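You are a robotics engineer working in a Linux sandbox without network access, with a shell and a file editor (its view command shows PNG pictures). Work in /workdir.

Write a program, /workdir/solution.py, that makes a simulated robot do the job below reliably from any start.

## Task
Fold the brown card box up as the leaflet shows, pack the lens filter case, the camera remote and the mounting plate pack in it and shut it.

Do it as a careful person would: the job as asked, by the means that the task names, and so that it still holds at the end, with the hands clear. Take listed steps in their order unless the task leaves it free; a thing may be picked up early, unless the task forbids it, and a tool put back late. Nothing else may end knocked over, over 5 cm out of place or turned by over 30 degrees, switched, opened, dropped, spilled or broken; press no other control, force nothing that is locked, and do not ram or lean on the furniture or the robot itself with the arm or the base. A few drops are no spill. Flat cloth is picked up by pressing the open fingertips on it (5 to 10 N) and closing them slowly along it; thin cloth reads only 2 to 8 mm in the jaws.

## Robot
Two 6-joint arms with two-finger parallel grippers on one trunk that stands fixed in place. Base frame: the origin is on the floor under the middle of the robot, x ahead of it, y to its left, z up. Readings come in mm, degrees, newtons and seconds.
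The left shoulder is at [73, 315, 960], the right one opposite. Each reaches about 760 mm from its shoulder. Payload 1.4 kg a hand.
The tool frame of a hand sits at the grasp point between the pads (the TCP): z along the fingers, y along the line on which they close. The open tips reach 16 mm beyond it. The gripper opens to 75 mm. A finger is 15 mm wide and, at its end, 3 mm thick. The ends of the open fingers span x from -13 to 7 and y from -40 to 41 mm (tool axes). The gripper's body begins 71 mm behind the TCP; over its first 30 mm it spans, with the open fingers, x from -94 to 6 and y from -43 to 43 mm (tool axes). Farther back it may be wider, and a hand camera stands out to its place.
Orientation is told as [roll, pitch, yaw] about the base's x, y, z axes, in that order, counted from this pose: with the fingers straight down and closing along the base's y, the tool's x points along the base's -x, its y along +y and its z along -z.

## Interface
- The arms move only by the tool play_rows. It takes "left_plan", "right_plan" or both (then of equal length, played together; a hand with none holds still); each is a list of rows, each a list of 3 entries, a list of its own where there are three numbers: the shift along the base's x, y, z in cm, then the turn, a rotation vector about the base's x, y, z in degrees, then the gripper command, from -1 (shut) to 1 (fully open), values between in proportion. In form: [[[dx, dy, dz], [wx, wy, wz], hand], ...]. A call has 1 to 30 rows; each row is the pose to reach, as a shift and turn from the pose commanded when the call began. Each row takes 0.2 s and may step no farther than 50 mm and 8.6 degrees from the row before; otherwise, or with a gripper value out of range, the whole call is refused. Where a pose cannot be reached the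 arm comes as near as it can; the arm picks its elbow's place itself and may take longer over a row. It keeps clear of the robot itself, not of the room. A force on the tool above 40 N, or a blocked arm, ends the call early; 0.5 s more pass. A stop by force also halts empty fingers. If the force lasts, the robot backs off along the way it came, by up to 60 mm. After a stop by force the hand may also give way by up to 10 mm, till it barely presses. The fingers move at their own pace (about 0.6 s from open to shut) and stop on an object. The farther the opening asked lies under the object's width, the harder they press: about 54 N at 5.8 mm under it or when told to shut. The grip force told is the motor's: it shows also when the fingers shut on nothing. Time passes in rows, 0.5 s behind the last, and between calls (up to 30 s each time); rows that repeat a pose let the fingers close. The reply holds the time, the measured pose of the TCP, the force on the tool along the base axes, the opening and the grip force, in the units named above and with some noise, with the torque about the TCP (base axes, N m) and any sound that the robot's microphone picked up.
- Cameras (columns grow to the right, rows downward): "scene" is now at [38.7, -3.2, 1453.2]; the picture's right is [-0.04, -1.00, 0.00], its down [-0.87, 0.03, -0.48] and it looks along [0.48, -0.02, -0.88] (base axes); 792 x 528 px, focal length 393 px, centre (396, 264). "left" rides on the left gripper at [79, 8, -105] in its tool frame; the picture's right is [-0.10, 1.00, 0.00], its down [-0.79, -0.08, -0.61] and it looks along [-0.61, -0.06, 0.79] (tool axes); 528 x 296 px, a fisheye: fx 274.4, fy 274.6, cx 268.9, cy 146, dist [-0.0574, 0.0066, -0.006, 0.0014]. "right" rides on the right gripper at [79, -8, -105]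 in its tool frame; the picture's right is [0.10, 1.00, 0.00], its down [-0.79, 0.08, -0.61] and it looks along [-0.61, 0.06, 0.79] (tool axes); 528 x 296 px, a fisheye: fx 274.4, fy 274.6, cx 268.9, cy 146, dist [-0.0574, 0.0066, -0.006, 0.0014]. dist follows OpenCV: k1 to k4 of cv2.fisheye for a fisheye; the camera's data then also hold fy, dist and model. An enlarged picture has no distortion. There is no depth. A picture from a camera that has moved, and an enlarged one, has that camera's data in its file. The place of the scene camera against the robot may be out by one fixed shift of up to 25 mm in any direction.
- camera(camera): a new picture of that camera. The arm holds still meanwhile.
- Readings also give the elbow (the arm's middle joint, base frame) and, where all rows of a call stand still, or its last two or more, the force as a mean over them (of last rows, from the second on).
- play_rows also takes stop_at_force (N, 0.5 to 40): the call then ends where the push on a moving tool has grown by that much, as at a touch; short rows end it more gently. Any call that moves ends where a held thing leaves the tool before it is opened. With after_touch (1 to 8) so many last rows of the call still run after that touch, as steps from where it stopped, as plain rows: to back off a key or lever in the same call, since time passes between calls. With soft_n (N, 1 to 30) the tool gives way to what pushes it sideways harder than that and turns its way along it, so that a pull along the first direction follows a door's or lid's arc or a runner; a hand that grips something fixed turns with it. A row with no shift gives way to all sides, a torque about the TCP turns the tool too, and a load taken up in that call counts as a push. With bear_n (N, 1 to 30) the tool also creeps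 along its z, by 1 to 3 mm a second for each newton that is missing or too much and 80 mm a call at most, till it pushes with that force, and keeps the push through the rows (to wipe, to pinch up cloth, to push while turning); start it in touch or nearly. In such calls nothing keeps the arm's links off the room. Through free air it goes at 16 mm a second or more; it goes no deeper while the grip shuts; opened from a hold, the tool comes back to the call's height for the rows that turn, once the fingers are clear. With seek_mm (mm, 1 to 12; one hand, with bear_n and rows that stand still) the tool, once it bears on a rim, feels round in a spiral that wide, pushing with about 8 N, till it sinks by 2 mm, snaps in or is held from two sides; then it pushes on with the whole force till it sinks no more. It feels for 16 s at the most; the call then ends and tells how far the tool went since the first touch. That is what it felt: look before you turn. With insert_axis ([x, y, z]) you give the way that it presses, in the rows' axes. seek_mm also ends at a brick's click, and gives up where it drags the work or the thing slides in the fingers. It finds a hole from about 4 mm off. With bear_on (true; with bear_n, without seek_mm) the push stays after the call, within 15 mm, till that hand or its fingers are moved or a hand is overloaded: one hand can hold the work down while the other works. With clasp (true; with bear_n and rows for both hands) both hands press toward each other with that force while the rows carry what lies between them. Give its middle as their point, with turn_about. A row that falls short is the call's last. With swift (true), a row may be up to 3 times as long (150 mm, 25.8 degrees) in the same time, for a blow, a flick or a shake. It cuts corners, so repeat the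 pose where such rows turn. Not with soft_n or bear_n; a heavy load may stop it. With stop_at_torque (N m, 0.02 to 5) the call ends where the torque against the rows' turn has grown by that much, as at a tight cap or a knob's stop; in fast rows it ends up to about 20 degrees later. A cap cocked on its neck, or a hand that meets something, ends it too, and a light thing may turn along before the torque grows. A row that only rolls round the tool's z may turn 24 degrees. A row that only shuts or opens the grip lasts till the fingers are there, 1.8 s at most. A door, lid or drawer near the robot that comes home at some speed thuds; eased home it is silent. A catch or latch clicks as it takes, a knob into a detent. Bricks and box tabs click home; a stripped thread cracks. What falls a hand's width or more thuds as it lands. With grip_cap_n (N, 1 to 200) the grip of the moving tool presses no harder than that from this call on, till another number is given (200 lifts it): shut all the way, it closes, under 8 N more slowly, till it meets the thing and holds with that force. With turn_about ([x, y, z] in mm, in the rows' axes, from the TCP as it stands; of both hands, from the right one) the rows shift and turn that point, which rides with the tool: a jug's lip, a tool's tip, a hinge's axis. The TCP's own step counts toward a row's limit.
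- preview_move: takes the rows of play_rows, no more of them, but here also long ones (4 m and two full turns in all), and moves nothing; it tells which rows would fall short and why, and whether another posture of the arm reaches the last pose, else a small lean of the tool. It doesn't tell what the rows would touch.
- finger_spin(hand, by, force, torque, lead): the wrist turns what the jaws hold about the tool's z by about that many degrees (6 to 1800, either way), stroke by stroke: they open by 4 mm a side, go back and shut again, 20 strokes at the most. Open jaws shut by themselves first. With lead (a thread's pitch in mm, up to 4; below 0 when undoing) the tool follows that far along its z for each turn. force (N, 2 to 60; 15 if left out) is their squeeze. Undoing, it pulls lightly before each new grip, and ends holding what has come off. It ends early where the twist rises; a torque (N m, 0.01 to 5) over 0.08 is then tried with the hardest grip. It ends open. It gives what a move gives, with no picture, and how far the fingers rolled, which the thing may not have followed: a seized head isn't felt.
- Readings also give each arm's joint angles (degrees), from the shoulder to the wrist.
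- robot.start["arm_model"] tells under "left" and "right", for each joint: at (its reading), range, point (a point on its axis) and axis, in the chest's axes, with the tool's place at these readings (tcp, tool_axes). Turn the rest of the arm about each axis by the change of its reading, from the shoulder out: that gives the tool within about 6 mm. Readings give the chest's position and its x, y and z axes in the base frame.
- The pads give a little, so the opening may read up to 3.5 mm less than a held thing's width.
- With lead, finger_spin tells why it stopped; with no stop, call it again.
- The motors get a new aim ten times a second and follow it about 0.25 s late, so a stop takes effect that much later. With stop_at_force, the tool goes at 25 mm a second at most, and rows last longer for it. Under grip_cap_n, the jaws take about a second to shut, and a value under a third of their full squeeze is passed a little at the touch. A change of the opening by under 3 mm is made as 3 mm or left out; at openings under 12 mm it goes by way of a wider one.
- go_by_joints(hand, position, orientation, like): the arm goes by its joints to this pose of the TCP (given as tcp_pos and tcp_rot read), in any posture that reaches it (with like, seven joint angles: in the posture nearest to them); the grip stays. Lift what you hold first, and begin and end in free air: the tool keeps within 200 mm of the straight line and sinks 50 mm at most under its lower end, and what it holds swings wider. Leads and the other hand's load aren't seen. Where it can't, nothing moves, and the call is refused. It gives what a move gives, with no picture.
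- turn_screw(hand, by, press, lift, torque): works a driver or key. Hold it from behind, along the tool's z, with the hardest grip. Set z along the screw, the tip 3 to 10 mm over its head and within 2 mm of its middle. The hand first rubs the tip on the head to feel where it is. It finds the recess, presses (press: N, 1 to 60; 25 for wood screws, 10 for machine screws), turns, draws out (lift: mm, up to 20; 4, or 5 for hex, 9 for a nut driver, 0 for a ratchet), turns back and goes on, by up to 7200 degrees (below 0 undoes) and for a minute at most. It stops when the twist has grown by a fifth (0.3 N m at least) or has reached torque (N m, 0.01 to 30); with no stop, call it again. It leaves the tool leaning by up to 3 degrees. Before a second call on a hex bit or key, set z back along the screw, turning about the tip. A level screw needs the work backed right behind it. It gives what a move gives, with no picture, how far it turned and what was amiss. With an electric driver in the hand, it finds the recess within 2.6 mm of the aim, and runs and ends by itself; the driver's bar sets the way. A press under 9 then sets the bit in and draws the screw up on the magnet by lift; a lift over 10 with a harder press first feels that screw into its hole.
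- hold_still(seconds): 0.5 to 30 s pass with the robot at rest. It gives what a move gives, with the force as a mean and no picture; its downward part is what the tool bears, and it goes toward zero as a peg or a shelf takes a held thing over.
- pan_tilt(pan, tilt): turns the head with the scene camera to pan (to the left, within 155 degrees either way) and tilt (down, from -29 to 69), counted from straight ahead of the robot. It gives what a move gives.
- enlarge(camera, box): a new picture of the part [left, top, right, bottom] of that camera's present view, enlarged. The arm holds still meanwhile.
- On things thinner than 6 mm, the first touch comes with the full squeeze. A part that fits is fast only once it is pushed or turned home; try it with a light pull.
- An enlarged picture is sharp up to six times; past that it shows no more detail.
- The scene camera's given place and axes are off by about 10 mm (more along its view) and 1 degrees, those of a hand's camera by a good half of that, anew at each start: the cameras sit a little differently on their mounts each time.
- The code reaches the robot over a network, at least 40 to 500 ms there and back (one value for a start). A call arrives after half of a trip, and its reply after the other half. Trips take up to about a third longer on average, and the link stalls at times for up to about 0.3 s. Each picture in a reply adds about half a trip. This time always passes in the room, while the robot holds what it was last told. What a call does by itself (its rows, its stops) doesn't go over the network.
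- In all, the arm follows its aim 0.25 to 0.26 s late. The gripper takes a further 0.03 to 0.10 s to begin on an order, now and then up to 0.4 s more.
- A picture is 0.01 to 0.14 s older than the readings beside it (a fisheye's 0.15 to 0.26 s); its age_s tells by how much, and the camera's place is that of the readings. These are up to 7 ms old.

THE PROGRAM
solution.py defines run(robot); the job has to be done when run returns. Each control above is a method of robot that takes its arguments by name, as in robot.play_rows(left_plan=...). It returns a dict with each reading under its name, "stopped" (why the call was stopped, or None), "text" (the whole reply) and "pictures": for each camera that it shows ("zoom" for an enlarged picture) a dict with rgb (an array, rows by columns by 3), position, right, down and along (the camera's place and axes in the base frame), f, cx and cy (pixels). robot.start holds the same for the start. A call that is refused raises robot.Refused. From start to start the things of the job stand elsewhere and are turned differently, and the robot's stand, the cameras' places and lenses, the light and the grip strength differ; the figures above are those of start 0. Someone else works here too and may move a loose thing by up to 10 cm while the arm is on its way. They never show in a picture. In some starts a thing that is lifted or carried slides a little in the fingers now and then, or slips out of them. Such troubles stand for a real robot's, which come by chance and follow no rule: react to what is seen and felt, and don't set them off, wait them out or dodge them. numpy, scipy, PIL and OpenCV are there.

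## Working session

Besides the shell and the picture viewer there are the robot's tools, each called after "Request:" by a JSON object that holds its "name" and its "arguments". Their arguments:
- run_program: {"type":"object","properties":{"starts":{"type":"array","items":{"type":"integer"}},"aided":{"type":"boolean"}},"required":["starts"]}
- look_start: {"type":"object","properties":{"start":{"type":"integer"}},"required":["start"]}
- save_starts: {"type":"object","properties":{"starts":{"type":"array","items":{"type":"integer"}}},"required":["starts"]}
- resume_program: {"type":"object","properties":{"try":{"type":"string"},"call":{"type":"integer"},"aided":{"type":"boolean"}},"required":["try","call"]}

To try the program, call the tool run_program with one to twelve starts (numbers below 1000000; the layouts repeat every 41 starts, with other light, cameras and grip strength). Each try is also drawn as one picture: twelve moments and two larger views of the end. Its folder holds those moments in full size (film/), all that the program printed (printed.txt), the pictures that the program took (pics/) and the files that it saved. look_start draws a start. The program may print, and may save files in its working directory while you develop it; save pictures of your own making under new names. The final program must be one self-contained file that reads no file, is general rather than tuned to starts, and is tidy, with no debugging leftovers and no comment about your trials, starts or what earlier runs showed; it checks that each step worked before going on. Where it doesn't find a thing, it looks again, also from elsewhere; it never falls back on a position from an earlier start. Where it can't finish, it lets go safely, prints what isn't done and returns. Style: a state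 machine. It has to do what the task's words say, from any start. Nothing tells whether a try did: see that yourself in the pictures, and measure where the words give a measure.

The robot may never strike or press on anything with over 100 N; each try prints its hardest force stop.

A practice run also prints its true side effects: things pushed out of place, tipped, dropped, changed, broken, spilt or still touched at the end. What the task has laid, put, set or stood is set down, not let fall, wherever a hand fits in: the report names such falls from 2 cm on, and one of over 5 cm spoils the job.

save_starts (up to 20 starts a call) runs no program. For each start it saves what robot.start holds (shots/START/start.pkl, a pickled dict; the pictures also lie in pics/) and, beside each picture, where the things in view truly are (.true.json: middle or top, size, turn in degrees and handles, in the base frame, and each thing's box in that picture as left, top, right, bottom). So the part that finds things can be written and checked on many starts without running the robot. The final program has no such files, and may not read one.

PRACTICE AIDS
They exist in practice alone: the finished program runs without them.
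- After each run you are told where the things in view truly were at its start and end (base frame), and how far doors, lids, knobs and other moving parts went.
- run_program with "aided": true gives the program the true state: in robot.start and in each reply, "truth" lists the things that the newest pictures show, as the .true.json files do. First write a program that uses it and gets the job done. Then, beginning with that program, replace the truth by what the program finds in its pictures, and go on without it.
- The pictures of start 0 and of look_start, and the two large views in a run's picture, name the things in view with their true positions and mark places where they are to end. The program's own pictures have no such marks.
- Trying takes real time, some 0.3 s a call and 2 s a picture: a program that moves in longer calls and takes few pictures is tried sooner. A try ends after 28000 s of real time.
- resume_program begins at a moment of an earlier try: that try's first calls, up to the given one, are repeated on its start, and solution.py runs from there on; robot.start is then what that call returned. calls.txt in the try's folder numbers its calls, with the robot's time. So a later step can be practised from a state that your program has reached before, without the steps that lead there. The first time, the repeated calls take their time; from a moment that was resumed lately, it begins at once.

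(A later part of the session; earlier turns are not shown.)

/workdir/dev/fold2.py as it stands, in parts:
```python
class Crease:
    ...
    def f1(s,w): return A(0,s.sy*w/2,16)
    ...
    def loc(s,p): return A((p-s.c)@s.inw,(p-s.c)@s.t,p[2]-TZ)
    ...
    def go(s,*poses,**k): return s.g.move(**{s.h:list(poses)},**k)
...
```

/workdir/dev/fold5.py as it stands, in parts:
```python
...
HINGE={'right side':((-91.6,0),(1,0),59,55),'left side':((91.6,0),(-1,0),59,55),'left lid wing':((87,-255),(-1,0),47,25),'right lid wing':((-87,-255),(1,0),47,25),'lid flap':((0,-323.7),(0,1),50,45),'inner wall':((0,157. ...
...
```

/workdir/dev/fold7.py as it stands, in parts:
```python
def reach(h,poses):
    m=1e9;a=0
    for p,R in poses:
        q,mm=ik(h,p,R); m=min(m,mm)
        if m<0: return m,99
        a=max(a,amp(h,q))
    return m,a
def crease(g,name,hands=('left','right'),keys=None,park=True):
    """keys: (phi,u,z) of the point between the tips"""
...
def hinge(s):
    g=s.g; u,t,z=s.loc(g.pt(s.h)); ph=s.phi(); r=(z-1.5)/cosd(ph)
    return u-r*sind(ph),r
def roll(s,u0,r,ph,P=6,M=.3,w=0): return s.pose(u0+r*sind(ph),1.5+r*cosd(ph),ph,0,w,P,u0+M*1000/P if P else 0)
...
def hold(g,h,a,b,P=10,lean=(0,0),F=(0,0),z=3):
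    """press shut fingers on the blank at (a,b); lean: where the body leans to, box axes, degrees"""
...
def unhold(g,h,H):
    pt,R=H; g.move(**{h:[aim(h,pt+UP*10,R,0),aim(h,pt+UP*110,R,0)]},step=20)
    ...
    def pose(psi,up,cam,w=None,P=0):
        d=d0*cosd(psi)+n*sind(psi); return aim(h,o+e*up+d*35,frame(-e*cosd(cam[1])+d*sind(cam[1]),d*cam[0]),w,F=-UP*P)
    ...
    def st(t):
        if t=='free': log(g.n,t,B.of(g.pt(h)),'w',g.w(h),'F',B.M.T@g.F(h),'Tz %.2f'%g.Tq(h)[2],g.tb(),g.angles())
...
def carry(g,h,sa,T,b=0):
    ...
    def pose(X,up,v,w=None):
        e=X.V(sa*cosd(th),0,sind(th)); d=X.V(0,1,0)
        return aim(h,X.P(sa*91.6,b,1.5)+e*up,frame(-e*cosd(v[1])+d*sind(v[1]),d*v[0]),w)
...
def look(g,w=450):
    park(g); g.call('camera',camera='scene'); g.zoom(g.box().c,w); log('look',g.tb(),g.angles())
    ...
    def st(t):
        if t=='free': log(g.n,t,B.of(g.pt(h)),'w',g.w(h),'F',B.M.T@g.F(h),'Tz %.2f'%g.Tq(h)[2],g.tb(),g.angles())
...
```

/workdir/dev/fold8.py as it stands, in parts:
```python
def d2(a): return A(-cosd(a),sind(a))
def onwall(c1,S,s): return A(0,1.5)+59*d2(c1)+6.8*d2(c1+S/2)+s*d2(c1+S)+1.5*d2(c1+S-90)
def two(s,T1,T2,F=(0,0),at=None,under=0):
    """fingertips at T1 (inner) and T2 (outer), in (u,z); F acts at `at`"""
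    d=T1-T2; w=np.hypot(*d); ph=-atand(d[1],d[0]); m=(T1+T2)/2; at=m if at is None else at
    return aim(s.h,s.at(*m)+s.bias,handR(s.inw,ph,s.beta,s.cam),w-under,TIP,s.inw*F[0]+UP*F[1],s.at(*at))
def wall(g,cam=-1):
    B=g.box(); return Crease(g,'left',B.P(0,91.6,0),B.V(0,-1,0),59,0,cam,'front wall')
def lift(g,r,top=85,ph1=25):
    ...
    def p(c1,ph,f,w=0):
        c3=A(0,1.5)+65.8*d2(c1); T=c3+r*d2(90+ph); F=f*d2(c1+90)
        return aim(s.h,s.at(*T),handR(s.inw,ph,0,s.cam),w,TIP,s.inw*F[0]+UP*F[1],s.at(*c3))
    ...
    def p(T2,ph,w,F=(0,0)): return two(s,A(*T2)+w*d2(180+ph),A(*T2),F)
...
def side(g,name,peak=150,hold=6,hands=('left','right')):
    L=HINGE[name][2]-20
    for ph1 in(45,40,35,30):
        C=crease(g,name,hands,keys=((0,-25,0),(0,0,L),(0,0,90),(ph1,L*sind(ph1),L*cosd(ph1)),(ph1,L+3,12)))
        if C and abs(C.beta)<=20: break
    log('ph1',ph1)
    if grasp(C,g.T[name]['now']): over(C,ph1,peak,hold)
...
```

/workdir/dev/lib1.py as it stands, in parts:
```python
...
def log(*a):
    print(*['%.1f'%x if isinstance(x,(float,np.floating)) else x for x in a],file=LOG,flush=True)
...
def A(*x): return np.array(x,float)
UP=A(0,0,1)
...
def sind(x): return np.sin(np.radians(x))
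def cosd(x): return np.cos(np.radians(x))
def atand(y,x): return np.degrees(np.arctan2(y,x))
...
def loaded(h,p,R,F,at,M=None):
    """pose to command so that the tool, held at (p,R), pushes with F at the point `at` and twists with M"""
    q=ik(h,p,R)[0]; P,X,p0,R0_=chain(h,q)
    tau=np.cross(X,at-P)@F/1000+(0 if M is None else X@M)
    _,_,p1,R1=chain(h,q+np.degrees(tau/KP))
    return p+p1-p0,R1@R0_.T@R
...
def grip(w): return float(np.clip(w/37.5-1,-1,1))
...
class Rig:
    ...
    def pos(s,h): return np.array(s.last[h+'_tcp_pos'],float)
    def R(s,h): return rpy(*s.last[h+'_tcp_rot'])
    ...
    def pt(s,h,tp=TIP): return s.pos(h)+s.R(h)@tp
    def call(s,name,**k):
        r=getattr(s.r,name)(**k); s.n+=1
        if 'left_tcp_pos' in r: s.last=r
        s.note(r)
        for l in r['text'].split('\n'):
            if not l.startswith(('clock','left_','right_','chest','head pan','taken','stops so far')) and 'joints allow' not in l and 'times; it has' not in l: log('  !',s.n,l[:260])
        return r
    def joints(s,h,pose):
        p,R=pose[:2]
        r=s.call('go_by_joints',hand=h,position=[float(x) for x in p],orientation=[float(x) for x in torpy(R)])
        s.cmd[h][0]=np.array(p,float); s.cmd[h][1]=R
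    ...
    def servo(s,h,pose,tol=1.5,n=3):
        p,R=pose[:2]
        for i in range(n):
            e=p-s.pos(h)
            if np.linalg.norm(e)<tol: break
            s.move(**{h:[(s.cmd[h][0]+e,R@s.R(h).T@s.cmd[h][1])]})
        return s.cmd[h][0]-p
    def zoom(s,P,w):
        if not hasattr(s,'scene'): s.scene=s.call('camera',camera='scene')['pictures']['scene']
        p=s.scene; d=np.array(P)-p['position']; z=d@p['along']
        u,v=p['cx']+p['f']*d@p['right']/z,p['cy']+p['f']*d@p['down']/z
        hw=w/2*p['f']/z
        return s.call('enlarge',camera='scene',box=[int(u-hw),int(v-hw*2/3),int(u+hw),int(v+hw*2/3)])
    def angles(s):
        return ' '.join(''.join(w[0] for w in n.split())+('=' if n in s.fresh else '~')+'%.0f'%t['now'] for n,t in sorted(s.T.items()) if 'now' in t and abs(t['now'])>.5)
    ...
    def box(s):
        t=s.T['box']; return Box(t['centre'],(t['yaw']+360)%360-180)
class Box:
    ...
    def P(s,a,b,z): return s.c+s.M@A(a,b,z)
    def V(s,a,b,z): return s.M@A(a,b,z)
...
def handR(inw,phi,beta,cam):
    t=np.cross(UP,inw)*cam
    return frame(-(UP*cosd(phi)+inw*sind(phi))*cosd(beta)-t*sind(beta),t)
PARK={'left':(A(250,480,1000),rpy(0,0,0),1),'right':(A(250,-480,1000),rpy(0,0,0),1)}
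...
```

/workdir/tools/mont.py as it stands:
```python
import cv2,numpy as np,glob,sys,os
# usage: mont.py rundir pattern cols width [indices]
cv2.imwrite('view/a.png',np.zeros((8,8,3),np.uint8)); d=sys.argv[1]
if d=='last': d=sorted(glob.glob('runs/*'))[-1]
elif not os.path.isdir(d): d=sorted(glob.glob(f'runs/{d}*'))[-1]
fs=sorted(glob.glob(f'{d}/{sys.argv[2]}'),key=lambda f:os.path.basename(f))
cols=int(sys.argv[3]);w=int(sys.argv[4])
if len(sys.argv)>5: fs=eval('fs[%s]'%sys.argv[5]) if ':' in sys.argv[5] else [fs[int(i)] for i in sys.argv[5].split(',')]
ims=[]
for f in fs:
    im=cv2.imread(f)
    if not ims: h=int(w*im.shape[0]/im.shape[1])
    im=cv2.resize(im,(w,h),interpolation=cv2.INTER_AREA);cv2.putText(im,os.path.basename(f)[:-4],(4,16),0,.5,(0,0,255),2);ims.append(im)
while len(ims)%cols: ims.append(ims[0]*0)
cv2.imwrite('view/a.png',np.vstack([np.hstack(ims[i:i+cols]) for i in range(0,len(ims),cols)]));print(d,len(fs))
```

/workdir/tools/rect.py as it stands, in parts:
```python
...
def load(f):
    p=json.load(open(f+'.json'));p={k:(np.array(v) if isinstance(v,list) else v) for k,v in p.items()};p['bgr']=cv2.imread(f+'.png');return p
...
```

```bash
cd /workdir && tools/R;  python3 tools/mont.py last 'pics/*zoom.png' 3 440 -6:
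```

```text
runs/040_start14
right side left 0 1 20 9.5 15.7
ph1 45
5 down [4.  2.2 6.5] [-70.5   1.9   6.8] phi 0.2 w 74.5 gf 0.1 F [-3.   2.5 17.1] T -0.49 [377.0, 147.0] y12 t0 iw=18 ls=20 rs=19 wt=1
6 bite [-3.1  1.2  7.2] [-57.5   1.2   6.7] phi -0.6 w 54.4 gf 11.5 F [-2.9  1.1 11.1] T -0.36 [377.0, 147.0] y12 t0 iw=18 ls=20 rs=19 wt=1
7 shut [ 13.3 -11.   46.6] [ 11.2 -11.   46.5] phi -3.0 w 2.1 gf 52.7 F [-0.1  0.5  3.1] T -0.23 [395.0, 139.0] y13 t0 iw=18 ls=20 rs=88 wt=1
8 top [47.7 -2.6 27.8] [46.2 -2.5 29.2] phi 43.6 w 2.1 gf 53.2 F [-3.6  0.9  3.2] T -0.03 [399.0, 140.0] y11 t0 iw=18 ls=20 rs=135 wt=1
9 press 27 [77.  -1.5 -0.3] [56.7 -1.2 18.9] phi 43.4 w 27.9 gf 4.7 F [-5.2 -0.2 13.7] T 0.16 [412.0, 141.0] y9 t0 iw=18 ls=20 rbe=-5 rfe=-5 rs=138 wt=1
  ! 11 stopped in row 4 (left hand): the held thing left the tool; the commanded pose is now the measured one
11 back [62.2 -0.3 11.4] [43.7 -0.4 31.4] phi 47.2 w 27.3 gf 0.6 F [-0.4  0.3  0.4] T -0.02 [415.0, 142.0] y9 t0 iw=18 ls=20 rbe=-1 rfe=-1 rs=123 wt=1
13 free [29.2  0.3 89.4] [  8.    0.4 110.9] phi 45.5 w 30.2 gf 0.1 F [ 2.3 -1.6 -0.9] T -0.02 [424.0, 144.0] y7 t0 iw=18 ls=20 rbe=-1 rfe=-1 rs=82 wt=1
left side left -1 1 -10 9.6 17.9
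ph1 45
17 down [10.9 -1.8 -0.4] [-64.1  -1.5  -1.3] phi -0.7 w 75.0 gf 0.1 F [ 3.  -0.8  7.4] T 0.08 [424.0, 144.0] y7 t0 iw=18 ls=20 rbe=-1 rfe=-1 rs=82 wt=1
18 bite [-1.6 -1.1  0.7] [-54.1  -1.2   0.2] phi -0.6 w 52.5 gf 4.9 F [-3.1  0.2  4.6] T -0.19 [426.0, 144.0] y7 t0 iw=18 ls=22 rbe=-1 rfe=-1 rs=81
19 shut [-6.7  4.5 35.4] [-8.8  4.5 35.4] phi 1.3 w 2.1 gf 53.1 F [-2.2  0.1  4.6] T -0.14 [436.0, 138.0] y9 t0 fw=1 iw=18 ls=90 rbe=-1 rfe=-1 rs=81
20 top [17.5  5.3 29.2] [16.   5.3 30.6] phi 44.7 w 2.1 gf 53.1 F [ 1.9 -0.6  6.7] T -0.08 [436.0, 137.0] y8 t0 iw=18 ls=133 rbe=-1 rfe=-1 rs=81
  ! 21 stopped in row 7 (left hand): the arm was blocked (hand on something outside); the commanded pose is now the measured one
21 press 20 [20.6  3.4 20.1] [ 7.1  3.1 35.4] phi 48.6 w 20.4 gf 1.3 F [-0.4 -0.1  2.3] T -0.02 [425.0, 134.0] y10 t0 iw=18 lbe=-1 lfe=-1 ls=116 rbe=-1 rfe=-1 rs=81
23 back [24.5 -3.4 21.5] [ 4.6 -3.  18.3] phi -9.3 w 20.2 gf 0.0 F [4.1 0.2 1.1] T -0.01 [407.0, 127.0] y14 t0 iw=18 lbe=-1 lfe=-1 ls=71 rbe=-1 rfe=-1 rs=80
25 free [35.2 -3.6 71.9] [ 5.6 -2.9 66.8] phi -9.8 w 30.0 gf 0.1 F [ 3.4 -0.2 -0.6] T 0.02 [407.0, 127.0] y14 t0 iw=18 lbe=-1 lfe=-1 ls=71 rbe=-1 rfe=-1 rs=80
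carry (15.0, (1, 0))
carried [383.0, 187.0] y8 t0 iw=18 lbe=-1 lfe=-1 ls=71 rbe=-1 rfe=-1 rs=81
hold right 180 [ -31.2 -291.2    2.5] [-1.1  0.6  9. ]
left front ear (15.0, (1, 0, 85))
41 free [68.9 89.4 93.2] w 28.1 F [-2.4  0.   0. ] Tz 0.01 [386.0, 188.0] y8 t0 bw=-1 fw=1 iw=18 lbe~-1 lfe=89 ls=73 l=1 lf=1 rbe~-1 rfe=-1 rs~81
right front ear (15.0, (-1, 0, 85))
49 free [-63.6  91.5  89. ] w 28.1 F [-0.8  1.  -1.9] Tz -0.01 [384.0, 189.0] y8 t0 bw=-1 fw=1 iw=18 lbe~-1 lfe=89 ls~73 l=1 lf=1 rbe~-1 rfe=88 rs=82
left back ear (12.9, (1, 0, 92))
57 free [ 63.4 -88.   92.1] w 28.1 F [-1.6  0.8  0.4] Tz 0.04 [389.0, 192.0] y7 t0 iw~18 lbe=88 lfe=89 ls=73 lf=1 rbe=-1 rfe=88 rs=82
right back ear (15.0, (-1, 0, 85))
65 free [-63.8 -88.3  89. ] w 28.1 F [-0.4  0.1 -1.5] Tz 0.02 [380.0, 192.0] y9 t0 bw=-1 fw~1 iw~18 lbe=88 lfe=89 ls=73 l=1 lf=1 rbe=88 rfe=88 rs=82
look [380.0, 192.0] y9 t0 bw~-1 fw=1 iw=18 lbe~88 lfe=89 ls=73 l~1 lf=1 rbe=88 rfe=88 rs=82
inner wall left 0 -1 0 7.8 49.5
75 down [ 6.6 -1.   0.6] [-67.7  -1.    0.6] phi 0.0 w 74.3 gf 0.1 F [-0.2  0.5  6.2] T 0.22 [380.0, 192.0] y9 t0 bw=-1 iw=18 lbe=88 lfe=89 ls=73 l=1 lf~1 rbe=88 rfe=88 rs=82
76 bite [-3.7 -1.   0.9] [-58.1  -0.9   0.9] phi 0.1 w 54.4 gf 1.7 F [-0.1  0.6  3.3] T -0.08 [380.0, 193.0] y9 t0 iw=18 lbe=87 lfe=89 ls=73 lf~1 rbe=88 rfe=88 rs=82
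  ! 77 stopped in row 2 (left hand): the held thing left the tool; the commanded pose is now the measured one
77 shut [-8.7 -0.1 34.9] [-11.   -0.1  34.7] phi -6.8 w 2.3 gf 53.1 F [ 1.5 -3.  18.5] T -0.47 [382.0, 188.0] y9 t0 iw=76 lbe=87 lfe=88 ls=73 lf~1 rbe=87 rfe=87 rs=82 wt=3
hold right 315 [ -7.9 -13.1  10.4] [-1.1 -1.3 20.8]
81 lift [-54.9  -0.9  54.3] [-56.9  -0.9  54.9] phi 15.8 w 2.1 gf 53.1 F [-2.3 -2.2 -1.9] T -0.08 [382.0, 188.0] y9 t0 fw=13 iw=84 lbe=87 lfe=88 ls=73 lf~1 rbe=87 rfe=87 rs=82 wt=7
82 lift [-17.4  -0.2  82.3] [-19.2  -0.1  83.4] phi 32.9 w 2.1 gf 52.6 F [-5.4 -3.1  2.6] T 0.23 [382.0, 188.0] y9 t0 fw=49 iw=66 lbe=87 lfe=88 ls=73 lf~1 rbe=87 rfe=87 rs=82 wt=7
85 back [-60.7   0.1  62.3] [-62.8   0.1  62.5] phi 6.8 w 2.1 gf 52.5 F [-0.5 -1.2  2.3] T -0.04 [382.0, 188.0] y9 t0 fw=20 iw=69 lbe=87 lfe=88 ls=73 lf~1 rbe=87 rfe=87 rs=82 wt=5
86 free [-47.1  -1.6 101.7] [-76.9  -1.4 105.3] phi 6.8 w 30.0 gf 0.0 F [-0.5 -3.  -0.5] T -0.00 [382.0, 188.0] y9 t0 fw=25 iw=46 lbe=87 lfe=88 ls=73 lf~1 rbe=87 rfe=87 rs=82 wt=1
88 start [-88.5   0.6  65.2] [-131.3    0.5    7.5] phi -53.4 w 71.8 gf 0.0 F [-0.5 -0.3  1.2] T 0.09 [382.0, 188.0] y9 t0 fw=25 iw=46 lbe=87 lfe=88 ls=73 lf~1 rbe=87 rfe=87 rs=82 wt=1
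89 touch [-7.9  1.6 66.2] [-48.9   0.    7. ] phi -55.3 w 72.0 gf 0.1 F [-2.9  2.2  1.8] T -0.10 [382.0, 188.0] y9 t0 fw=62 iw=81 lbe=87 lfe=88 ls=73 lf~1 rbe=87 rfe=87 rs=82 wt=9
91 up [42.8  3.5 62.5] [-7.   2.9 21.8] phi -39.3 w 64.3 gf 0.6 F [-3.3 -0.4  4.7] T -0.23 [382.0, 188.0] y9 t0 fw=94 iw=76 lbe=87 lfe=114 ls=76 lf~1 rbe=87 rfe=125 rs=81 wt=8
93 S120 [46.7  6.2 59.4] [ 0.7  5.1 44.7] phi -17.6 w 48.3 gf 0.1 F [-11.2  -2.9  27. ] T -0.82 [382.0, 188.0] y9 t0 fw=96 iw=73 lbe=87 lfe=119 ls=77 lf~1 rbe=87 rfe=135 rs=79 wt=13
95 S150 [40.6  5.1 56.2] [ 6.   4.8 57. ] phi 1.3 w 34.6 gf 12.1 F [-4.6 -1.3 34.1] T -0.46 [382.0, 188.0] y9 t0 fw=96 iw=77 lbe=87 lfe=119 ls=78 lf~1 rbe=87 rfe=127 rs=78 wt=11
  ! 97 stopped in row 2 (left hand): the force on the tool passed its limit at 42 N (the readings are from after the stop); the commanded pose is now the measured one
97 S165 [36.   7.3 65.5] [ 4.9  7.2 66.5] phi 1.8 w 31.1 gf 0.1 F [-1.8  0.5  3.4] T -0.02 [382.0, 188.0] y9 t0 fw=94 iw=77 lbe=87 lfe=118 ls=78 lf~1 rbe=87 rfe=114 rs=78 wt=11
99 shut [16.6  4.1 59.7] [16.6  4.1 59.7] phi -3.4 w 0.0 gf 41.2 F [-3.1  0.6 31.6] T 0.02 [383.0, 186.0] y9 t0 fw=96 iw=73 lbe=87 lfe=122 ls=77 lf~1 rbe=87 rfe=127 rs=77 wt=12
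102 open [35.6  5.3 63.5] [ 6.   5.  61.2] phi -4.3 w 29.6 gf 0.0 F [ 0.9 -0.9 31.5] T 0.36 [383.0, 186.0] y9 t0 fw=89 iw=76 lbe=87 lfe=111 ls=75 lf~1 rbe=87 rfe=101 rs=76 wt=12
look [383.0, 184.0] y9 t0 fw=55 iw=46 lbe~87 lfe=89 ls=73 lf=1 rbe~87 rfe=88 rs=76 wt=1
224 343.6 s enlarge
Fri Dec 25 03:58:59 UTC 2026
runs/040_start14 6
```

```bash
cd /workdir && cat >> dev/fold8.py <<'E'
def grasp(s,th0):
    g=s.g; L=s.L; w=min(75,L*cosd(th0)+22); s.lev=0; s.bias=A(0,0,0)
    z=0 if th0<35 else L*sind(th0)-22; h=L*sind(th0)-z
    c=-L*cosd(th0)-13+w/2
    g.joints(s.h,s.pose(c,90,0,0,w))
    s.go(s.pose(c,z+15,0,0,w),hold=1,grip_cap_n=200)
    s.bias=g.servo(s.h,s.pose(c,z+15,0,0,w),n=1)
    if z: s.go(s.pose(c,z+1.5,0,0,w)); s.st('down')
    else:
        s.go(s.pose(c,1.5,0,0,w,2,c),s.pose(c,1.5,0,0,w,5,c),step=12); s.st('down')
        s.bias=s.bias+UP*np.clip(s.loc(g.pt(s.h))[2]-1.5,-8,8)
    ps=[]; w0=h/np.tan(np.radians(min(th0,85)))
    for w in list(np.arange(w0+4,12,-5))+[0,0,0]:
        lead=w+5 if w else (10,5,0)[sum(p[2]==-1 for p in ps)]
        th=max(th0,atand(h,lead)); u=-L*cosd(th)+min(lead,w0)/2
        ps.append(s.pose(u,1.5+L*sind(th)-h,0,0,w,4,u*.5))
    s.go(*ps,hold=1); s.st('shut')
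    if g.w(s.h)<8 and g.w(s.h)>1: return True
    s.go((None,None,grip(40)),s.pose(0,100,0,0,40)); return False
def over(s,ph1,peak,hold):
    g=s.g; L=s.L; u0,r=hinge(s); r-=s.bias[2]; s.bias=UP*s.bias[2]; o=A(u0,1.5)
    s.go(*[roll(s,u0,r,ph,4,.2) for ph in np.linspace(0,ph1,7)[1:]]); s.st('top r%.0f'%r)
    def T2(th,r): return o+r*d2(th)+1.5*d2(th-90)
    T1=A(u0+L+8,4); a=T2(90+ph1,r); b=T2(140,r); a1=a+3*d2(180+ph1)
    s.go(*[two(s,a1+(T1-a1)*f,a+(b-a)*f,(0,-4-3*f)) for f in np.linspace(0,1,7)[1:]],hold=1); s.st('anchor')
    e=T2(peak,min(r,L-22))
    s.go(*[two(s,T1,b+(e-b)*f,(0,-8-4*f)) for f in(.33,.67,1)],hold=2); s.st('flat')
    if hold: g.call('hold_still',seconds=hold)
    rest=(peak-14)*.62; w=np.hypot(*(T1-e))+5
    ps=[two(s,T2(th,r)+w*d2(180+ph),T2(th,r),(0,-F)) for th,ph,F in((peak,12,5),(150,18,2),(130,20,1),(110,15,0),(rest-12,5,0))]
    s.go(*ps,(ps[-1][0]+UP*55,None)); g.call('camera',camera=s.h); s.st('free')
E
cat > dev/e16.py <<'E'
def run(robot):
    g=Rig(robot); g.call('camera',camera='scene'); g.T.setdefault('left side',{'now':20})
    try:
        side(g,'right side',163,3); g.call('camera',camera='scene'); side(g,'left side',163,3)
        carry(g,'left',-1,Box((380,190),8)); look(g)
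    except robot.Refused as e: log('REFUSED',e)
    print(g.angles())
E
tools/mk dev/e16.py
```

```text
(no output)
```

Request:
{"name": "resume_program", "arguments": {"try": "029_start14", "call": 116, "aided": true}}

```text
start 14: the program ran to its end; ended at 195 s after 33 calls; force stops 0; side effects: none; picture: runs/041_start14/film.png
truly, at the start (base frame, mm): brown card box middle [355.0, 134.0, 741.0], turned -170.0 degrees; lens filter case middle [676.0, 185.0, 748.0], turned 150.0 degrees; brown card box inside top [356.0, 132.0, 743.0], turned -170.0 degrees; camera remote middle [378.0, 469.0, 748.0], turned -31.0 degrees; mounting plate pack middle [622.0, -454.0, 748.0], turned -9.0 degrees; brown card box right back ear middle [257.0, -4.0, 741.0], turned to 0.0 degrees (shut 90.0, open 0.0); brown card box front wall middle [334.0, 253.0, 741.0], turned to -0.0 degrees (shut 90.0, open 0.0); brown card box right lid wing middle [290.0, -123.0, 741.0], turned to 0.0 degrees (shut 90.0, open 0.0); brown card box wall top middle [328.0, 285.0, 741.0], turned to -0.0 degrees (shut 90.0, open 0.0); brown card box back wall middle [377.0, 14.0, 741.0], turned to -0.0 degrees (shut 90.0, open 0.0); brown card box inner wall middle [322.0, 317.0, 741.0], turned to -0.0 degrees (shut 90.0, open 0.0); brown card box right front ear middle [215.0, 228.0, 741.0], turned to -0.0 degrees (shut 90.0, open 0.0); brown card box lid middle [397.0, -100.0, 741.0], turned to 0.0 degrees (shut 90.0, open 0.0); brown card box left front ear middle [453.0, 271.0, 741.0], turned to -0.0 degrees (shut 90.0, open 0.0); brown card box right side middle [236.0, 112.0, 741.0], turned to 0.0 degrees (shut 90.0, open 0.0); brown card box left side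 middle [474.0, 155.0, 741.0], turned to 0.0 degrees (shut 90.0, open 0.0)
truly, at the end (base frame, mm): brown card box middle [380.0, 190.0, 742.0], turned -172.0 degrees; lens filter case middle [676.0, 185.0, 748.0], turned 150.0 degrees; brown card box inside top [380.0, 188.0, 743.0], turned -172.0 degrees; camera remote middle [378.0, 469.0, 748.0], turned -31.0 degrees; mounting plate pack middle [622.0, -454.0, 748.0], turned -9.0 degrees; brown card box inner wall middle [355.0, 373.0, 751.0], turned to 17.8 degrees (shut 90.0, open 0.0); brown card box right front ear middle [266.0, 293.0, 770.0], turned to -0.2 degrees (shut 90.0, open 0.0); brown card box wall top middle [359.0, 343.0, 742.0], turned to 0.6 degrees (shut 90.0, open 0.0); brown card box front wall middle [364.0, 310.0, 742.0], turned to 0.1 degrees (shut 90.0, open 0.0); brown card box left front ear middle [466.0, 321.0, 769.0], turned to -0.1 degrees (shut 90.0, open 0.0); brown card box right side middle [282.0, 176.0, 770.0], turned to 75.8 degrees (shut 90.0, open 0.0); brown card box left side middle [482.0, 204.0, 769.0], turned to 66.8 degrees (shut 90.0, open 0.0); brown card box lid flap middle [428.0, -155.0, 742.0], turned to 0.1 degrees (shut 90.0, open 0.0)
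truly, parts that move: brown card box right back ear turns from 90 (shut) to 0 (open) degrees: 0 at the start, -0.2 to 0 on the way, -0.2 at the end; brown card box front wall turns from 90 (shut) to 0 (open) degrees: -0 at the start, -0.1 to 0.3 on the way, 0.1 at the end; brown card box right lid wing turns from 90 (shut) to 0 (open) degrees: 0 at the start, 0 to 0.3 on the way, 0.2 at the end; brown card box wall top turns from 90 (shut) to 0 (open) degrees: -0 at the start, -0 to 0.9 on the way, 0.6 at the end; brown card box back wall turns from 90 (shut) to 0 (open) degrees: -0 at the start, -0.2 to -0 on the way, -0.2 at the end; brown card box inner wall turns from 90 (shut) to 0 (open) degrees: -0 at the start, -0 to 17.8 on the way, 17.8 at the end; brown card box right front ear turns from 90 (shut) to 0 (open) degrees: -0 at the start, -0.2 to -0 on the way, -0.2 at the end; brown card box lid turns from 90 (shut) to 0 (open) degrees: 0 at the start, 0 to 0 on the way, -0 at the end
iw=18 ls=67 rs=76 wt=1
```

```bash
cd /workdir && tools/R
```

```text
runs/041_start14
right side left 0 1 20 9.5 15.7
ph1 45
5 down [3.9 1.6 6.4] [-70.6   1.7   6.6] phi 0.2 w 74.5 gf 0.1 F [-3.   2.8 17.9] T -0.52 [377.0, 147.0] y12 t0 iw=18 ls=20 rs=19 wt=1
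6 shut [ 0.2  1.9 46.8] [-3.2  1.9 46.8] phi -0.1 w 3.4 gf 9.7 F [-2.  -0.1  4.9] T -0.12 [378.0, 147.0] y12 t0 iw=18 ls=20 rs=88 wt=1
7 top r42 [28.8  5.9 28.6] [26.8  5.9 30.5] phi 43.8 w 2.7 gf 7.3 F [-2.5  1.9  2.6] T -0.08 [378.0, 147.0] y12 t0 iw=18 ls=20 rs=134 wt=1
8 anchor [61.8  4.2  2.6] [26.1  4.3 28.1] phi 35.5 w 43.9 gf 1.1 F [-2.1  0.8  4.4] T -0.01 [383.0, 146.0] y12 t0 iw=18 ls=20 rs=127 wt=1
9 flat [51.2  6.1  3.2] [19.3  5.8 14.9] phi 20.2 w 34.0 gf 2.3 F [-0.6 -0.1  8.8] T 0.14 [383.0, 146.0] y12 t0 iw=18 ls=20 rs=133 wt=1
12 free [26.1  1.4 94.5] [-11.7   1.6  98.1] phi 5.4 w 38.0 gf 0.0 F [-0.6  1.  -1.7] T -0.00 [416.0, 148.0] y9 t0 iw=18 ls=20 rs=74 wt=1
left side left -1 1 -10 8.9 16.4
ph1 45
17 down [10.3 -3.  -0.3] [-64.7  -3.4  -0.9] phi -0.5 w 75.0 gf 0.1 F [-1.9  0.1  5.4] T -0.25 [416.0, 148.0] y9 t0 iw=18 ls=20 rs=74 wt=1
18 shut [ 0.7 -2.3 36.2] [-2.  -2.3 36.2] phi 0.4 w 2.7 gf 15.9 F [-1.9 -0.1  5.7] T -0.17 [417.0, 146.0] y10 t0 iw=18 ls=88 rs=74 wt=1
19 top r40 [24.8  1.6 30. ] [23.   1.5 31.8] phi 45.9 w 2.5 gf 14.7 F [-2.1 -0.6  3.6] T -0.09 [421.0, 144.0] y9 t0 iw=18 ls=134 rs=74 wt=1
20 anchor [52.3 -1.7  5.1] [16.6 -2.1 31. ] phi 35.9 w 44.1 gf 0.1 F [-3.5  0.3  6.2] T -0.07 [405.0, 139.0] y13 t0 iw=18 ls=106 rs=74 wt=1
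21 flat [51.5 -3.8  1.5] [20.1 -4.4 12.7] phi 19.7 w 33.4 gf 0.1 F [-1.9  0.  10. ] T -0.12 [404.0, 139.0] y13 t0 iw=18 ls=103 rs=74 wt=1
24 free [32.1 -0.2 81.3] [-6.2 -0.4 84.3] phi 4.5 w 38.4 gf 0.0 F [-1.4  0.7 -1.2] T 0.06 [382.0, 130.0] y17 t0 iw=18 ls=67 rs=74 wt=1
carry (15.0, (1, 0))
carried [380.0, 190.0] y8 t0 iw=18 ls=67 rs=76 wt=1
look [380.0, 190.0] y8 t0 iw=18 ls=67 rs=76 wt=1
149 194.8 s enlarge
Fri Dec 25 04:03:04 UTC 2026
```

```bash
cd /workdir && cat >> dev/fold8.py <<'E'
def over(s,ph1,hold):
    g=s.g; u0,r=hinge(s); r-=s.bias[2]; s.bias=UP*s.bias[2]
    s.go(*[roll(s,u0,r,ph,4,.2) for ph in np.linspace(0,ph1,7)[1:]],hold=1+5*hold); s.st('top')
    ph=(76+ph1)*.63-90
    s.go(*[roll(s,u0,r,p,1,0) for p in np.linspace(ph1,ph,5)[1:]],(None,None,grip(30)),roll(s,u0,r+40,ph,0,w=30)); g.call('camera',camera=s.h); s.st('free')
def side(g,name,hold=3,hands=('left','right')):
    L=HINGE[name][2]-20
    for ph1 in(45,40,35,30):
        C=crease(g,name,hands,keys=((0,-25,0),(0,0,L),(0,0,90),(ph1,L*sind(ph1),L*cosd(ph1))))
        if C and abs(C.beta)<=10: break
    log('ph1',ph1)
    if grasp(C,g.T[name]['now']): over(C,ph1,hold)
def deep(g,name,peak,hold=6,P=15,hands=('left','right')):
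    th0=g.T[name]['now']; L=HINGE[name][2]; u1=min(75-L*cosd(th0)-7,L+6)
    s=crease(g,name,hands,keys=((0,u1-37,0),(0,u1-37,80),(30,u1-32,22),(30,u1-10,10)))
    g.joints(s.h,s.pose(u1,85,0,37.5,75))
    s.go(s.pose(u1,75,0,37.5,75),hold=1,grip_cap_n=200)
    s.bias=g.servo(s.h,s.pose(u1,75,0,37.5,75),n=1)
    s.go(s.pose(u1,15,0,37.5,75),s.pose(u1,3,4,37.5,75,2,u1),s.pose(u1,3,4,37.5,75,7,u1),step=20); s.st('down')
    u1,_,z=s.loc(g.pt(s.h,s.f1(75))); s.bias=A(0,0,0)
    e=A(0,1.5)+min(33,L-17)*d2(peak)+1.5*d2(peak-90); w=np.hypot(u1-e[0],e[1]-4); ph=min(32,atand(e[1]-4,u1-e[0]))
    if ph==32: w=(u1*np.tan(np.radians(180-peak))-1)/(sind(32)+cosd(32)*np.tan(np.radians(180-peak)))
    def p(ph,w,P,x=0): return s.pose(u1,z,ph,w/2,w,P,u1-x)
    s.go(p(4,75,P),p(30,70,P),*[p(30,x,P,8) for x in np.linspace(70,w+8,5)[1:]],p(ph,w,P,10),turn=5,hold=2); s.st('flat w%.0f ph%.0f'%(w,ph))
    if hold: g.call('hold_still',seconds=hold)
    s.go(p(ph,w+6,P*.7,5),p(25,50,8),p(15,72,6),p(8,75,3),s.pose(u1-3,z+15,3,37.5,75),s.pose(u1-10,85,0,37.5,75),step=20); g.call('camera',camera=s.h); s.st('free')
E
cat > dev/e16.py <<'E'
def run(robot):
    g=Rig(robot); g.call('camera',camera='scene')
    try:
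        deep(g,'right side',156); g.call('camera',camera='scene'); deep(g,'left side',156)
        look(g)
    except robot.Refused as e: log('REFUSED',e)
    print(g.angles())
E
tools/mk dev/e16.py
```

```text
(no output)
```

Request:
{"name": "resume_program", "arguments": {"try": "041_start14", "call": 149, "aided": true}}

```text
start 14: the program ran to its end; ended at 236 s after 22 calls; force stops 0; side effects: none; picture: runs/042_start14/film.png
truly, at the start (base frame, mm): brown card box middle [355.0, 134.0, 741.0], turned -170.0 degrees; lens filter case middle [676.0, 185.0, 748.0], turned 150.0 degrees; brown card box inside top [356.0, 132.0, 743.0], turned -170.0 degrees; camera remote middle [378.0, 469.0, 748.0], turned -31.0 degrees; mounting plate pack middle [622.0, -454.0, 748.0], turned -9.0 degrees; brown card box right back ear middle [257.0, -4.0, 741.0], turned to 0.0 degrees (shut 90.0, open 0.0); brown card box front wall middle [334.0, 253.0, 741.0], turned to -0.0 degrees (shut 90.0, open 0.0); brown card box right lid wing middle [290.0, -123.0, 741.0], turned to 0.0 degrees (shut 90.0, open 0.0); brown card box wall top middle [328.0, 285.0, 741.0], turned to -0.0 degrees (shut 90.0, open 0.0); brown card box back wall middle [377.0, 14.0, 741.0], turned to -0.0 degrees (shut 90.0, open 0.0); brown card box inner wall middle [322.0, 317.0, 741.0], turned to -0.0 degrees (shut 90.0, open 0.0); brown card box right front ear middle [215.0, 228.0, 741.0], turned to -0.0 degrees (shut 90.0, open 0.0); brown card box lid middle [397.0, -100.0, 741.0], turned to 0.0 degrees (shut 90.0, open 0.0); brown card box left front ear middle [453.0, 271.0, 741.0], turned to -0.0 degrees (shut 90.0, open 0.0); brown card box right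 side middle [236.0, 112.0, 741.0], turned to 0.0 degrees (shut 90.0, open 0.0); brown card box left side middle [474.0, 155.0, 741.0], turned to 0.0 degrees (shut 90.0, open 0.0)
truly, at the end (base frame, mm): brown card box middle [357.0, 180.0, 741.0], turned -167.0 degrees; lens filter case middle [676.0, 185.0, 748.0], turned 150.0 degrees; brown card box inside top [357.0, 178.0, 743.0], turned -167.0 degrees; camera remote middle [378.0, 469.0, 748.0], turned -31.0 degrees; mounting plate pack middle [622.0, -454.0, 748.0], turned -9.0 degrees; brown card box inner wall middle [316.0, 361.0, 751.0], turned to 17.7 degrees (shut 90.0, open 0.0); brown card box wall top middle [323.0, 331.0, 742.0], turned to 0.5 degrees (shut 90.0, open 0.0); brown card box right front ear middle [236.0, 274.0, 770.0], turned to -1.1 degrees (shut 90.0, open 0.0); brown card box front wall middle [330.0, 298.0, 742.0], turned to 0.0 degrees (shut 90.0, open 0.0); brown card box left front ear middle [429.0, 317.0, 770.0], turned to 0.6 degrees (shut 90.0, open 0.0); brown card box right side middle [262.0, 159.0, 771.0], turned to 78.9 degrees (shut 90.0, open 0.0); brown card box left side middle [455.0, 202.0, 770.0], turned to 72.5 degrees (shut 90.0, open 0.0); brown card box lid flap middle [433.0, -160.0, 742.0], turned to 0.1 degrees (shut 90.0, open 0.0)
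truly, parts that move: brown card box right back ear turns from 90 (shut) to 0 (open) degrees: 0 at the start, -1.1 to 0 on the way, -1.1 at the end; brown card box front wall turns from 90 (shut) to 0 (open) degrees: -0 at the start, -0.1 to 0.3 on the way, 0 at the end; brown card box right lid wing turns from 90 (shut) to 0 (open) degrees: 0 at the start, 0 to 0.3 on the way, 0.2 at the end; brown card box wall top turns from 90 (shut) to 0 (open) degrees: -0 at the start, -0 to 0.9 on the way, 0.5 at the end; brown card box back wall turns from 90 (shut) to 0 (open) degrees: -0 at the start, -0.2 to 0.1 on the way, -0 at the end; brown card box inner wall turns from 90 (shut) to 0 (open) degrees: -0 at the start, -0 to 17.8 on the way, 17.7 at the end; brown card box right front ear turns from 90 (shut) to 0 (open) degrees: -0 at the start, -1.2 to -0 on the way, -1.1 at the end; brown card box lid turns from 90 (shut) to 0 (open) degrees: 0 at the start, 0 to 0 on the way, -0 at the end
iw=18 lfe=1 ls=72 rbe~-1 rfe=-1 rs=79
```

```bash
cd /workdir && tools/R
```

```text
runs/042_start14
right side left 0 1 0 9.1 21.5
5 down [51.4 -0.3  3.8] [-22.9  -0.5   9.3] phi 4.3 w 74.5 gf 0.1 F [-0.2  0.   9.4] T -0.34 [380.0, 190.0] y8 t0 iw=18 ls=67 rs=76 wt=1
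6 flat w25 ph29 [38.2  0.8  0.4] [16.5  0.8 13.8] phi 31.7 w 25.6 gf 2.7 F [-3.5 -0.2 11.6] T 0.14 [381.0, 189.0] y8 t0 iw=18 ls=67 rbe=-1 rfe=-1 rs=135 wt=1
9 free [40.6  1.3 81.1] [-33.9   1.3  82.1] phi 0.7 w 74.5 gf 0.0 F [ 0.7  0.6 -0.9] T -0.00 [382.0, 190.0] y8 t0 iw=18 ls=67 rbe=-1 rfe=-1 rs=80
left side left -1 1 0 8.1 18.0
14 down [47.3 -3.1 -0.5] [-27.1  -3.3   3.3] phi 2.9 w 74.5 gf 0.1 F [-2.  -0.9 10.2] T -0.50 [382.0, 190.0] y8 t0 iw=18 ls=67 rbe=-1 rfe=-1 rs=80
  ! 15 stopped in row 12 (left hand): the arm was blocked (hand on something outside); the commanded pose is now the measured one
15 flat w22 ph32 [24.   0.3 13.9] [ 6.2 -0.2 27.3] phi 36.8 w 22.3 gf 0.5 F [-1.7 -0.4  0.9] T -0.06 [372.0, 186.0] y10 t0 iw=18 lfe=1 ls=106 rbe=-1 rfe=-1 rs=79
18 free [57.6 -2.8 71. ] [-16.6  -1.7  64.7] phi -4.8 w 74.5 gf 0.1 F [ 1.2  0.3 -0.6] T 0.03 [357.0, 180.0] y13 t0 iw=18 lfe=1 ls=72 rbe=-1 rfe=-1 rs=79
look [357.0, 180.0] y13 t0 iw=18 lfe=1 ls=72 rbe~-1 rfe=-1 rs=79
171 235.8 s enlarge
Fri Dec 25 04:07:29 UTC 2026
```

```bash
cd /workdir && cat >> dev/fold8.py <<'E'
def sag(h,p,R,F,at):
    p1,R1=loaded(h,p,R,F,at); return max(np.linalg.norm(p1-p)/6,np.degrees(Rot.from_matrix(R1@R.T).magnitude()))
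def crease(g,name,hands=('left','right'),keys=None,park=True,load=None):
    """keys: (phi,u,z) of the point between the tips; load: (phi,u,z,P,x)"""
    pt,inw,L,span=HINGE[name]; B=g.box(); inw=B.V(*inw,0); t=np.cross(UP,inw); o=[]
    if not keys: keys=((-4,-30,0),(18,-26,10),(38,-23,18)); load=(38,-23,18,20,15)
    for h in hands:
        for k in(-1,-.5,0,.5,1):
            c=B.P(*pt,0)+t*span*k
            for cam in(1,-1):
                for beta in(0,10,-10,20,-20,30,-30):
                    def ps(phi,u,z): R=handR(inw,phi,beta,cam); return c+inw*u+UP*z-16*R[:,2],R
                    m,a=reach(h,[ps(*x) for x in keys])
                    if m<3: continue
                    sg=sag(h,*ps(*load[:3]),-UP*load[3]+inw*4,c+inw*load[4]) if load else 0
                    o.append((abs(beta)*.15+a+max(0,20-m)*.3+abs(k)+max(0,sg-15),h,k,cam,beta,a,m,sg))
    if not o: return None
    _,h,k,cam,beta,a,m,sg=min(o); log(name,h,k,cam,beta,a,m,'sag',sg)
    other='left' if h=='right' else 'right'
    if park and np.linalg.norm(g.pos(other)-PARK[other][0])>40: g.joints(other,PARK[other])
    C=Crease(g,h,B.P(*pt,0)+t*span*k,inw,L,beta,cam,name); C.ease=min(1,18.5/max(sg,1)); return C
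def deep(g,name,peak,hold=6,P=17,Fu=5,hands=('left','right')):
    th0=g.T[name]['now']; L=HINGE[name][2]; u1=min(75-L*cosd(th0)-6,L+8)
    s=crease(g,name,hands,keys=((0,u1-37,0),(0,u1-37,80),(32,u1-32,22),(32,u1-10,10)),load=(32,u1-10,10,P,u1-5)); P*=s.ease
    g.joints(s.h,s.pose(u1,85,0,37.5,75))
    s.go(s.pose(u1,75,0,37.5,75),hold=1,grip_cap_n=200)
    s.bias=g.servo(s.h,s.pose(u1,75,0,37.5,75),n=1)
    s.go(s.pose(u1,15,0,37.5,75),s.pose(u1,3,4,37.5,75,2,u1),s.pose(u1,3,4,37.5,75,7,u1),step=20); s.st('down')
    u1,_,z=s.loc(g.pt(s.h,s.f1(75))); s.bias=A(0,0,0)
    e=A(0,1.5)+min(35,L-15)*d2(peak)+1.5*d2(peak-90); w=np.hypot(u1-e[0],e[1]-4); ph=min(32,atand(e[1]-4,u1-e[0]))
    if ph==32: w=(u1*np.tan(np.radians(180-peak))-1)/(sind(32)+cosd(32)*np.tan(np.radians(180-peak)))
    def p(ph,w,P,x=0,Fu=0): return s.pose(u1,z,ph,w/2,w,P,u1-x,Fu)
    s.go(p(4,75,P),p(32,70,P,0,Fu/2),*[p(32,x,P,8,Fu) for x in np.linspace(70,w+6,6)[1:]],turn=5,hold=1); s.st('closed')
    s.go(p(ph,w,P,10,Fu/2),hold=2); s.st('flat w%.0f ph%.0f'%(w,ph))
    if hold: g.call('hold_still',seconds=hold)
    u1=s.loc(g.pt(s.h,s.f1(g.w(s.h))))[0]
    s.go(p(ph,w+6,P*.7,5),p(25,50,8),p(15,72,6),p(8,75,3),s.pose(u1-3,z+15,3,37.5,75),s.pose(u1-10,85,0,37.5,75),step=20); g.call('camera',camera=s.h); s.st('free')
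E
tools/mk dev/e16.py
```

```text
(no output)
```

Request:
{"name": "resume_program", "arguments": {"try": "041_start14", "call": 149, "aided": true}}

```text
start 14: the program ran to its end; ended at 236 s after 23 calls; force stops 0; side effects: none; picture: runs/043_start14/film.png
truly, at the start (base frame, mm): brown card box middle [355.0, 134.0, 741.0], turned -170.0 degrees; lens filter case middle [676.0, 185.0, 748.0], turned 150.0 degrees; brown card box inside top [356.0, 132.0, 743.0], turned -170.0 degrees; camera remote middle [378.0, 469.0, 748.0], turned -31.0 degrees; mounting plate pack middle [622.0, -454.0, 748.0], turned -9.0 degrees; brown card box right back ear middle [257.0, -4.0, 741.0], turned to 0.0 degrees (shut 90.0, open 0.0); brown card box front wall middle [334.0, 253.0, 741.0], turned to -0.0 degrees (shut 90.0, open 0.0); brown card box right lid wing middle [290.0, -123.0, 741.0], turned to 0.0 degrees (shut 90.0, open 0.0); brown card box wall top middle [328.0, 285.0, 741.0], turned to -0.0 degrees (shut 90.0, open 0.0); brown card box back wall middle [377.0, 14.0, 741.0], turned to -0.0 degrees (shut 90.0, open 0.0); brown card box inner wall middle [322.0, 317.0, 741.0], turned to -0.0 degrees (shut 90.0, open 0.0); brown card box right front ear middle [215.0, 228.0, 741.0], turned to -0.0 degrees (shut 90.0, open 0.0); brown card box lid middle [397.0, -100.0, 741.0], turned to 0.0 degrees (shut 90.0, open 0.0); brown card box left front ear middle [453.0, 271.0, 741.0], turned to -0.0 degrees (shut 90.0, open 0.0); brown card box right side middle [236.0, 112.0, 741.0], turned to 0.0 degrees (shut 90.0, open 0.0); brown card box left side middle [474.0, 155.0, 741.0], turned to 0.0 degrees (shut 90.0, open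 0.0)
truly, at the end (base frame, mm): brown card box middle [389.0, 186.0, 741.0], turned -174.0 degrees; lens filter case middle [676.0, 185.0, 748.0], turned 150.0 degrees; brown card box inside top [389.0, 184.0, 743.0], turned -174.0 degrees; camera remote middle [378.0, 469.0, 748.0], turned -31.0 degrees; mounting plate pack middle [622.0, -454.0, 748.0], turned -9.0 degrees; brown card box inner wall middle [369.0, 370.0, 751.0], turned to 17.6 degrees (shut 90.0, open 0.0); brown card box right front ear middle [280.0, 292.0, 771.0], turned to -0.7 degrees (shut 90.0, open 0.0); brown card box wall top middle [372.0, 339.0, 742.0], turned to 0.4 degrees (shut 90.0, open 0.0); brown card box front wall middle [376.0, 306.0, 742.0], turned to 0.2 degrees (shut 90.0, open 0.0); brown card box left front ear middle [473.0, 313.0, 770.0], turned to -1.0 degrees (shut 90.0, open 0.0); brown card box right side middle [293.0, 175.0, 771.0], turned to 80.5 degrees (shut 90.0, open 0.0); brown card box left side middle [485.0, 196.0, 771.0], turned to 80.2 degrees (shut 90.0, open 0.0); brown card box lid flap middle [427.0, -161.0, 742.0], turned to 0.1 degrees (shut 90.0, open 0.0)
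truly, parts that move: brown card box right back ear turns from 90 (shut) to 0 (open) degrees: 0 at the start, -4.7 to 0 on the way, -0.8 at the end; brown card box front wall turns from 90 (shut) to 0 (open) degrees: -0 at the start, -0 to 0.2 on the way, 0.2 at the end; brown card box right lid wing turns from 90 (shut) to 0 (open) degrees: 0 at the start, 0 to 0.2 on the way, 0.2 at the end; brown card box wall top turns from 90 (shut) to 0 (open) degrees: -0 at the start, -0 to 0.6 on the way, 0.4 at the end; brown card box back wall turns from 90 (shut) to 0 (open) degrees: -0 at the start, -0.2 to 0.2 on the way, 0.1 at the end; brown card box inner wall turns from 90 (shut) to 0 (open) degrees: -0 at the start, -0 to 17.8 on the way, 17.6 at the end; brown card box right front ear turns from 90 (shut) to 0 (open) degrees: -0 at the start, -4.7 to -0 on the way, -0.7 at the end; brown card box lid turns from 90 (shut) to 0 (open) degrees: 0 at the start, -0.2 to 0 on the way, -0.2 at the end
iw=18 lbe~-1 lfe=-1 ls=80 rbe~-1 rfe=-1 rs=80
```

```bash
cd /workdir && tools/R
```

```text
runs/043_start14
right side left 0 1 0 9.3 18.7 sag 16.3
4 down [50.7 -0.5  3.8] [-23.8  -0.7   9.9] phi 4.7 w 74.8 gf 0.0 F [-0.2 -0.2  7.4] T -0.23 [380.0, 190.0] y8 t0 iw=18 ls=67 rs=76 wt=1
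5 closed [52.7  1.4 -0.4] [26.5  1.8 15.7] phi 31.5 w 30.7 gf 1.7 F [-6.4  1.2 15.1] T 0.15 [386.0, 189.0] y7 t0 iw=18 ls=67 rbe=-4 rfe=-4 rs=136
6 flat w24 ph32 [50.6  0.3 -0.2] [29.8  0.5 12.6] phi 31.6 w 24.4 gf 4.2 F [-4.2  0.3 14.9] T 0.20 [393.0, 187.0] y6 t0 iw=18 ls=67 rbe=-5 rfe=-5 rs=137
9 free [39.5  0.6 82.3] [-35.    0.7  82.7] phi 0.3 w 74.5 gf 0.0 F [-1.   0.5 -0.4] T 0.01 [393.0, 187.0] y6 t0 iw=18 ls=67 rbe=-1 rfe=-1 rs=81
left side left 0 -1 -10 11.5 21.7 sag 19.8
14 down [43.9  0.9  3.2] [-30.4   0.7   8.2] phi 3.8 w 74.5 gf 0.1 F [-3.3  2.   8.3] T -0.35 [393.0, 187.0] y6 t0 iw=18 ls=67 rbe=-1 rfe=-1 rs=81
15 closed [47.9  3.2  3.1] [24.   3.2 17.1] phi 30.4 w 27.7 gf 5.4 F [-4.   0.7 18.8] T -0.16 [394.0, 187.0] y6 t0 iw=18 lbe=-2 lfe=-2 ls=136 rbe=-1 rfe=-1 rs=81
16 flat w21 ph32 [43.5  4.2  4.3] [25.1  4.  15.6] phi 31.5 w 21.6 gf 4.3 F [-1.6  0.3 16. ] T 0.21 [390.0, 186.0] y6 t0 iw=18 lbe=-4 lfe=-4 ls=136 rbe=-1 rfe=-1 rs=80
19 free [33.5 -0.3 83.5] [-41.3  -0.3  83.5] phi 0.0 w 74.8 gf 0.1 F [ 1.2 -0.8 -1.3] T 0.01 [389.0, 186.0] y6 t0 iw=18 lbe=-1 lfe=-1 ls=80 rbe=-1 rfe=-1 rs=80
look [389.0, 186.0] y6 t0 iw=18 lbe~-1 lfe=-1 ls=80 rbe~-1 rfe=-1 rs=80
172 235.9 s enlarge
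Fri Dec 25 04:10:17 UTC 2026
```

```bash
cd /workdir && cat >> dev/fold8.py <<'E'
def front1(g):
    B=g.box(); s=wall(g)
    def p(T2,ph,w,F=(0,0)): return two(s,A(*T2)+w*d2(180+ph),A(*T2),F)
    s.go(p((-110,100),-30,72),p((-115,45),-68,72),p((-100,32),-68,72),hold=1,grip_cap_n=200)
    s.bias=g.servo('left',p((-100,32),-68,72),n=1); s.st('start')
    s.go(p((-80,32),-68,72,(0,0)),p((-50,32),-68,72,(2,0)),p((-20,32),-68,72,(3,0)),p((-1.5,32),-68,72,(5,0)),step=15,hold=1); s.st('up')
    for SS in((50,65,80),(90,100),(110,120)):
        ps=[]
        for S in SS:
            T1=onwall(90,S,50)+A(-2,2); n=-4.5*d2(S)
            ps.append(two(s,T1,A(-1.5,35),(5,n[1]),None))
        s.go(*ps,turn=5); s.st('S%d'%S)
    g.zoom(B.P(0,100,30),300)
    return s
def front2(s):
    g=s.g; B=g.box()
    for SS in((130,),(140,),(150,),(165,)):
        ps=[]
        for S in SS:
            T1=onwall(90,S,47); n=-4.5*d2(S)
            ps.append(two(s,T1,A(-1.5,np.interp(S,(120,150,180),(35,26,20))),(4,n[1]),None))
        s.go(*ps,turn=5,hold=1); s.st('S%d'%S)
    g.zoom(B.P(0,100,30),300)
    s.go(two(s,A(8,20),A(-1.5,20),(3,-3),under=10),hold=3); s.st('shut'); g.zoom(B.P(0,100,30),300)
    g.call('hold_still',seconds=5)
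    s.go(two(s,A(8,20),A(-1.5,20),under=-20),hold=1); s.st('open')
    s.go(two(s,A(18,100),A(-12,100)))
E
cat > dev/e15.py <<'E'
def run(robot):
    g=Rig(robot); g.call('camera',camera='scene'); g.T.setdefault('left side',{'now':80}); g.T.setdefault('right side',{'now':80})
    try:
        C=crease(g,'inner wall',('left',),keys=((0,-25,0),(0,0,38),(10,7,38)))
        if grasp(C,17):
            H=hold(g,'right',0,-15,18,(-5,-25),F=(0,3))
            lift(g,hinge(C)[1]); front2(front1(g)); unhold(g,'right',H); look(g)
    except robot.Refused as e: log('REFUSED',e)
    print(g.angles())
E
tools/mk dev/e15.py
```

```text
(no output)
```

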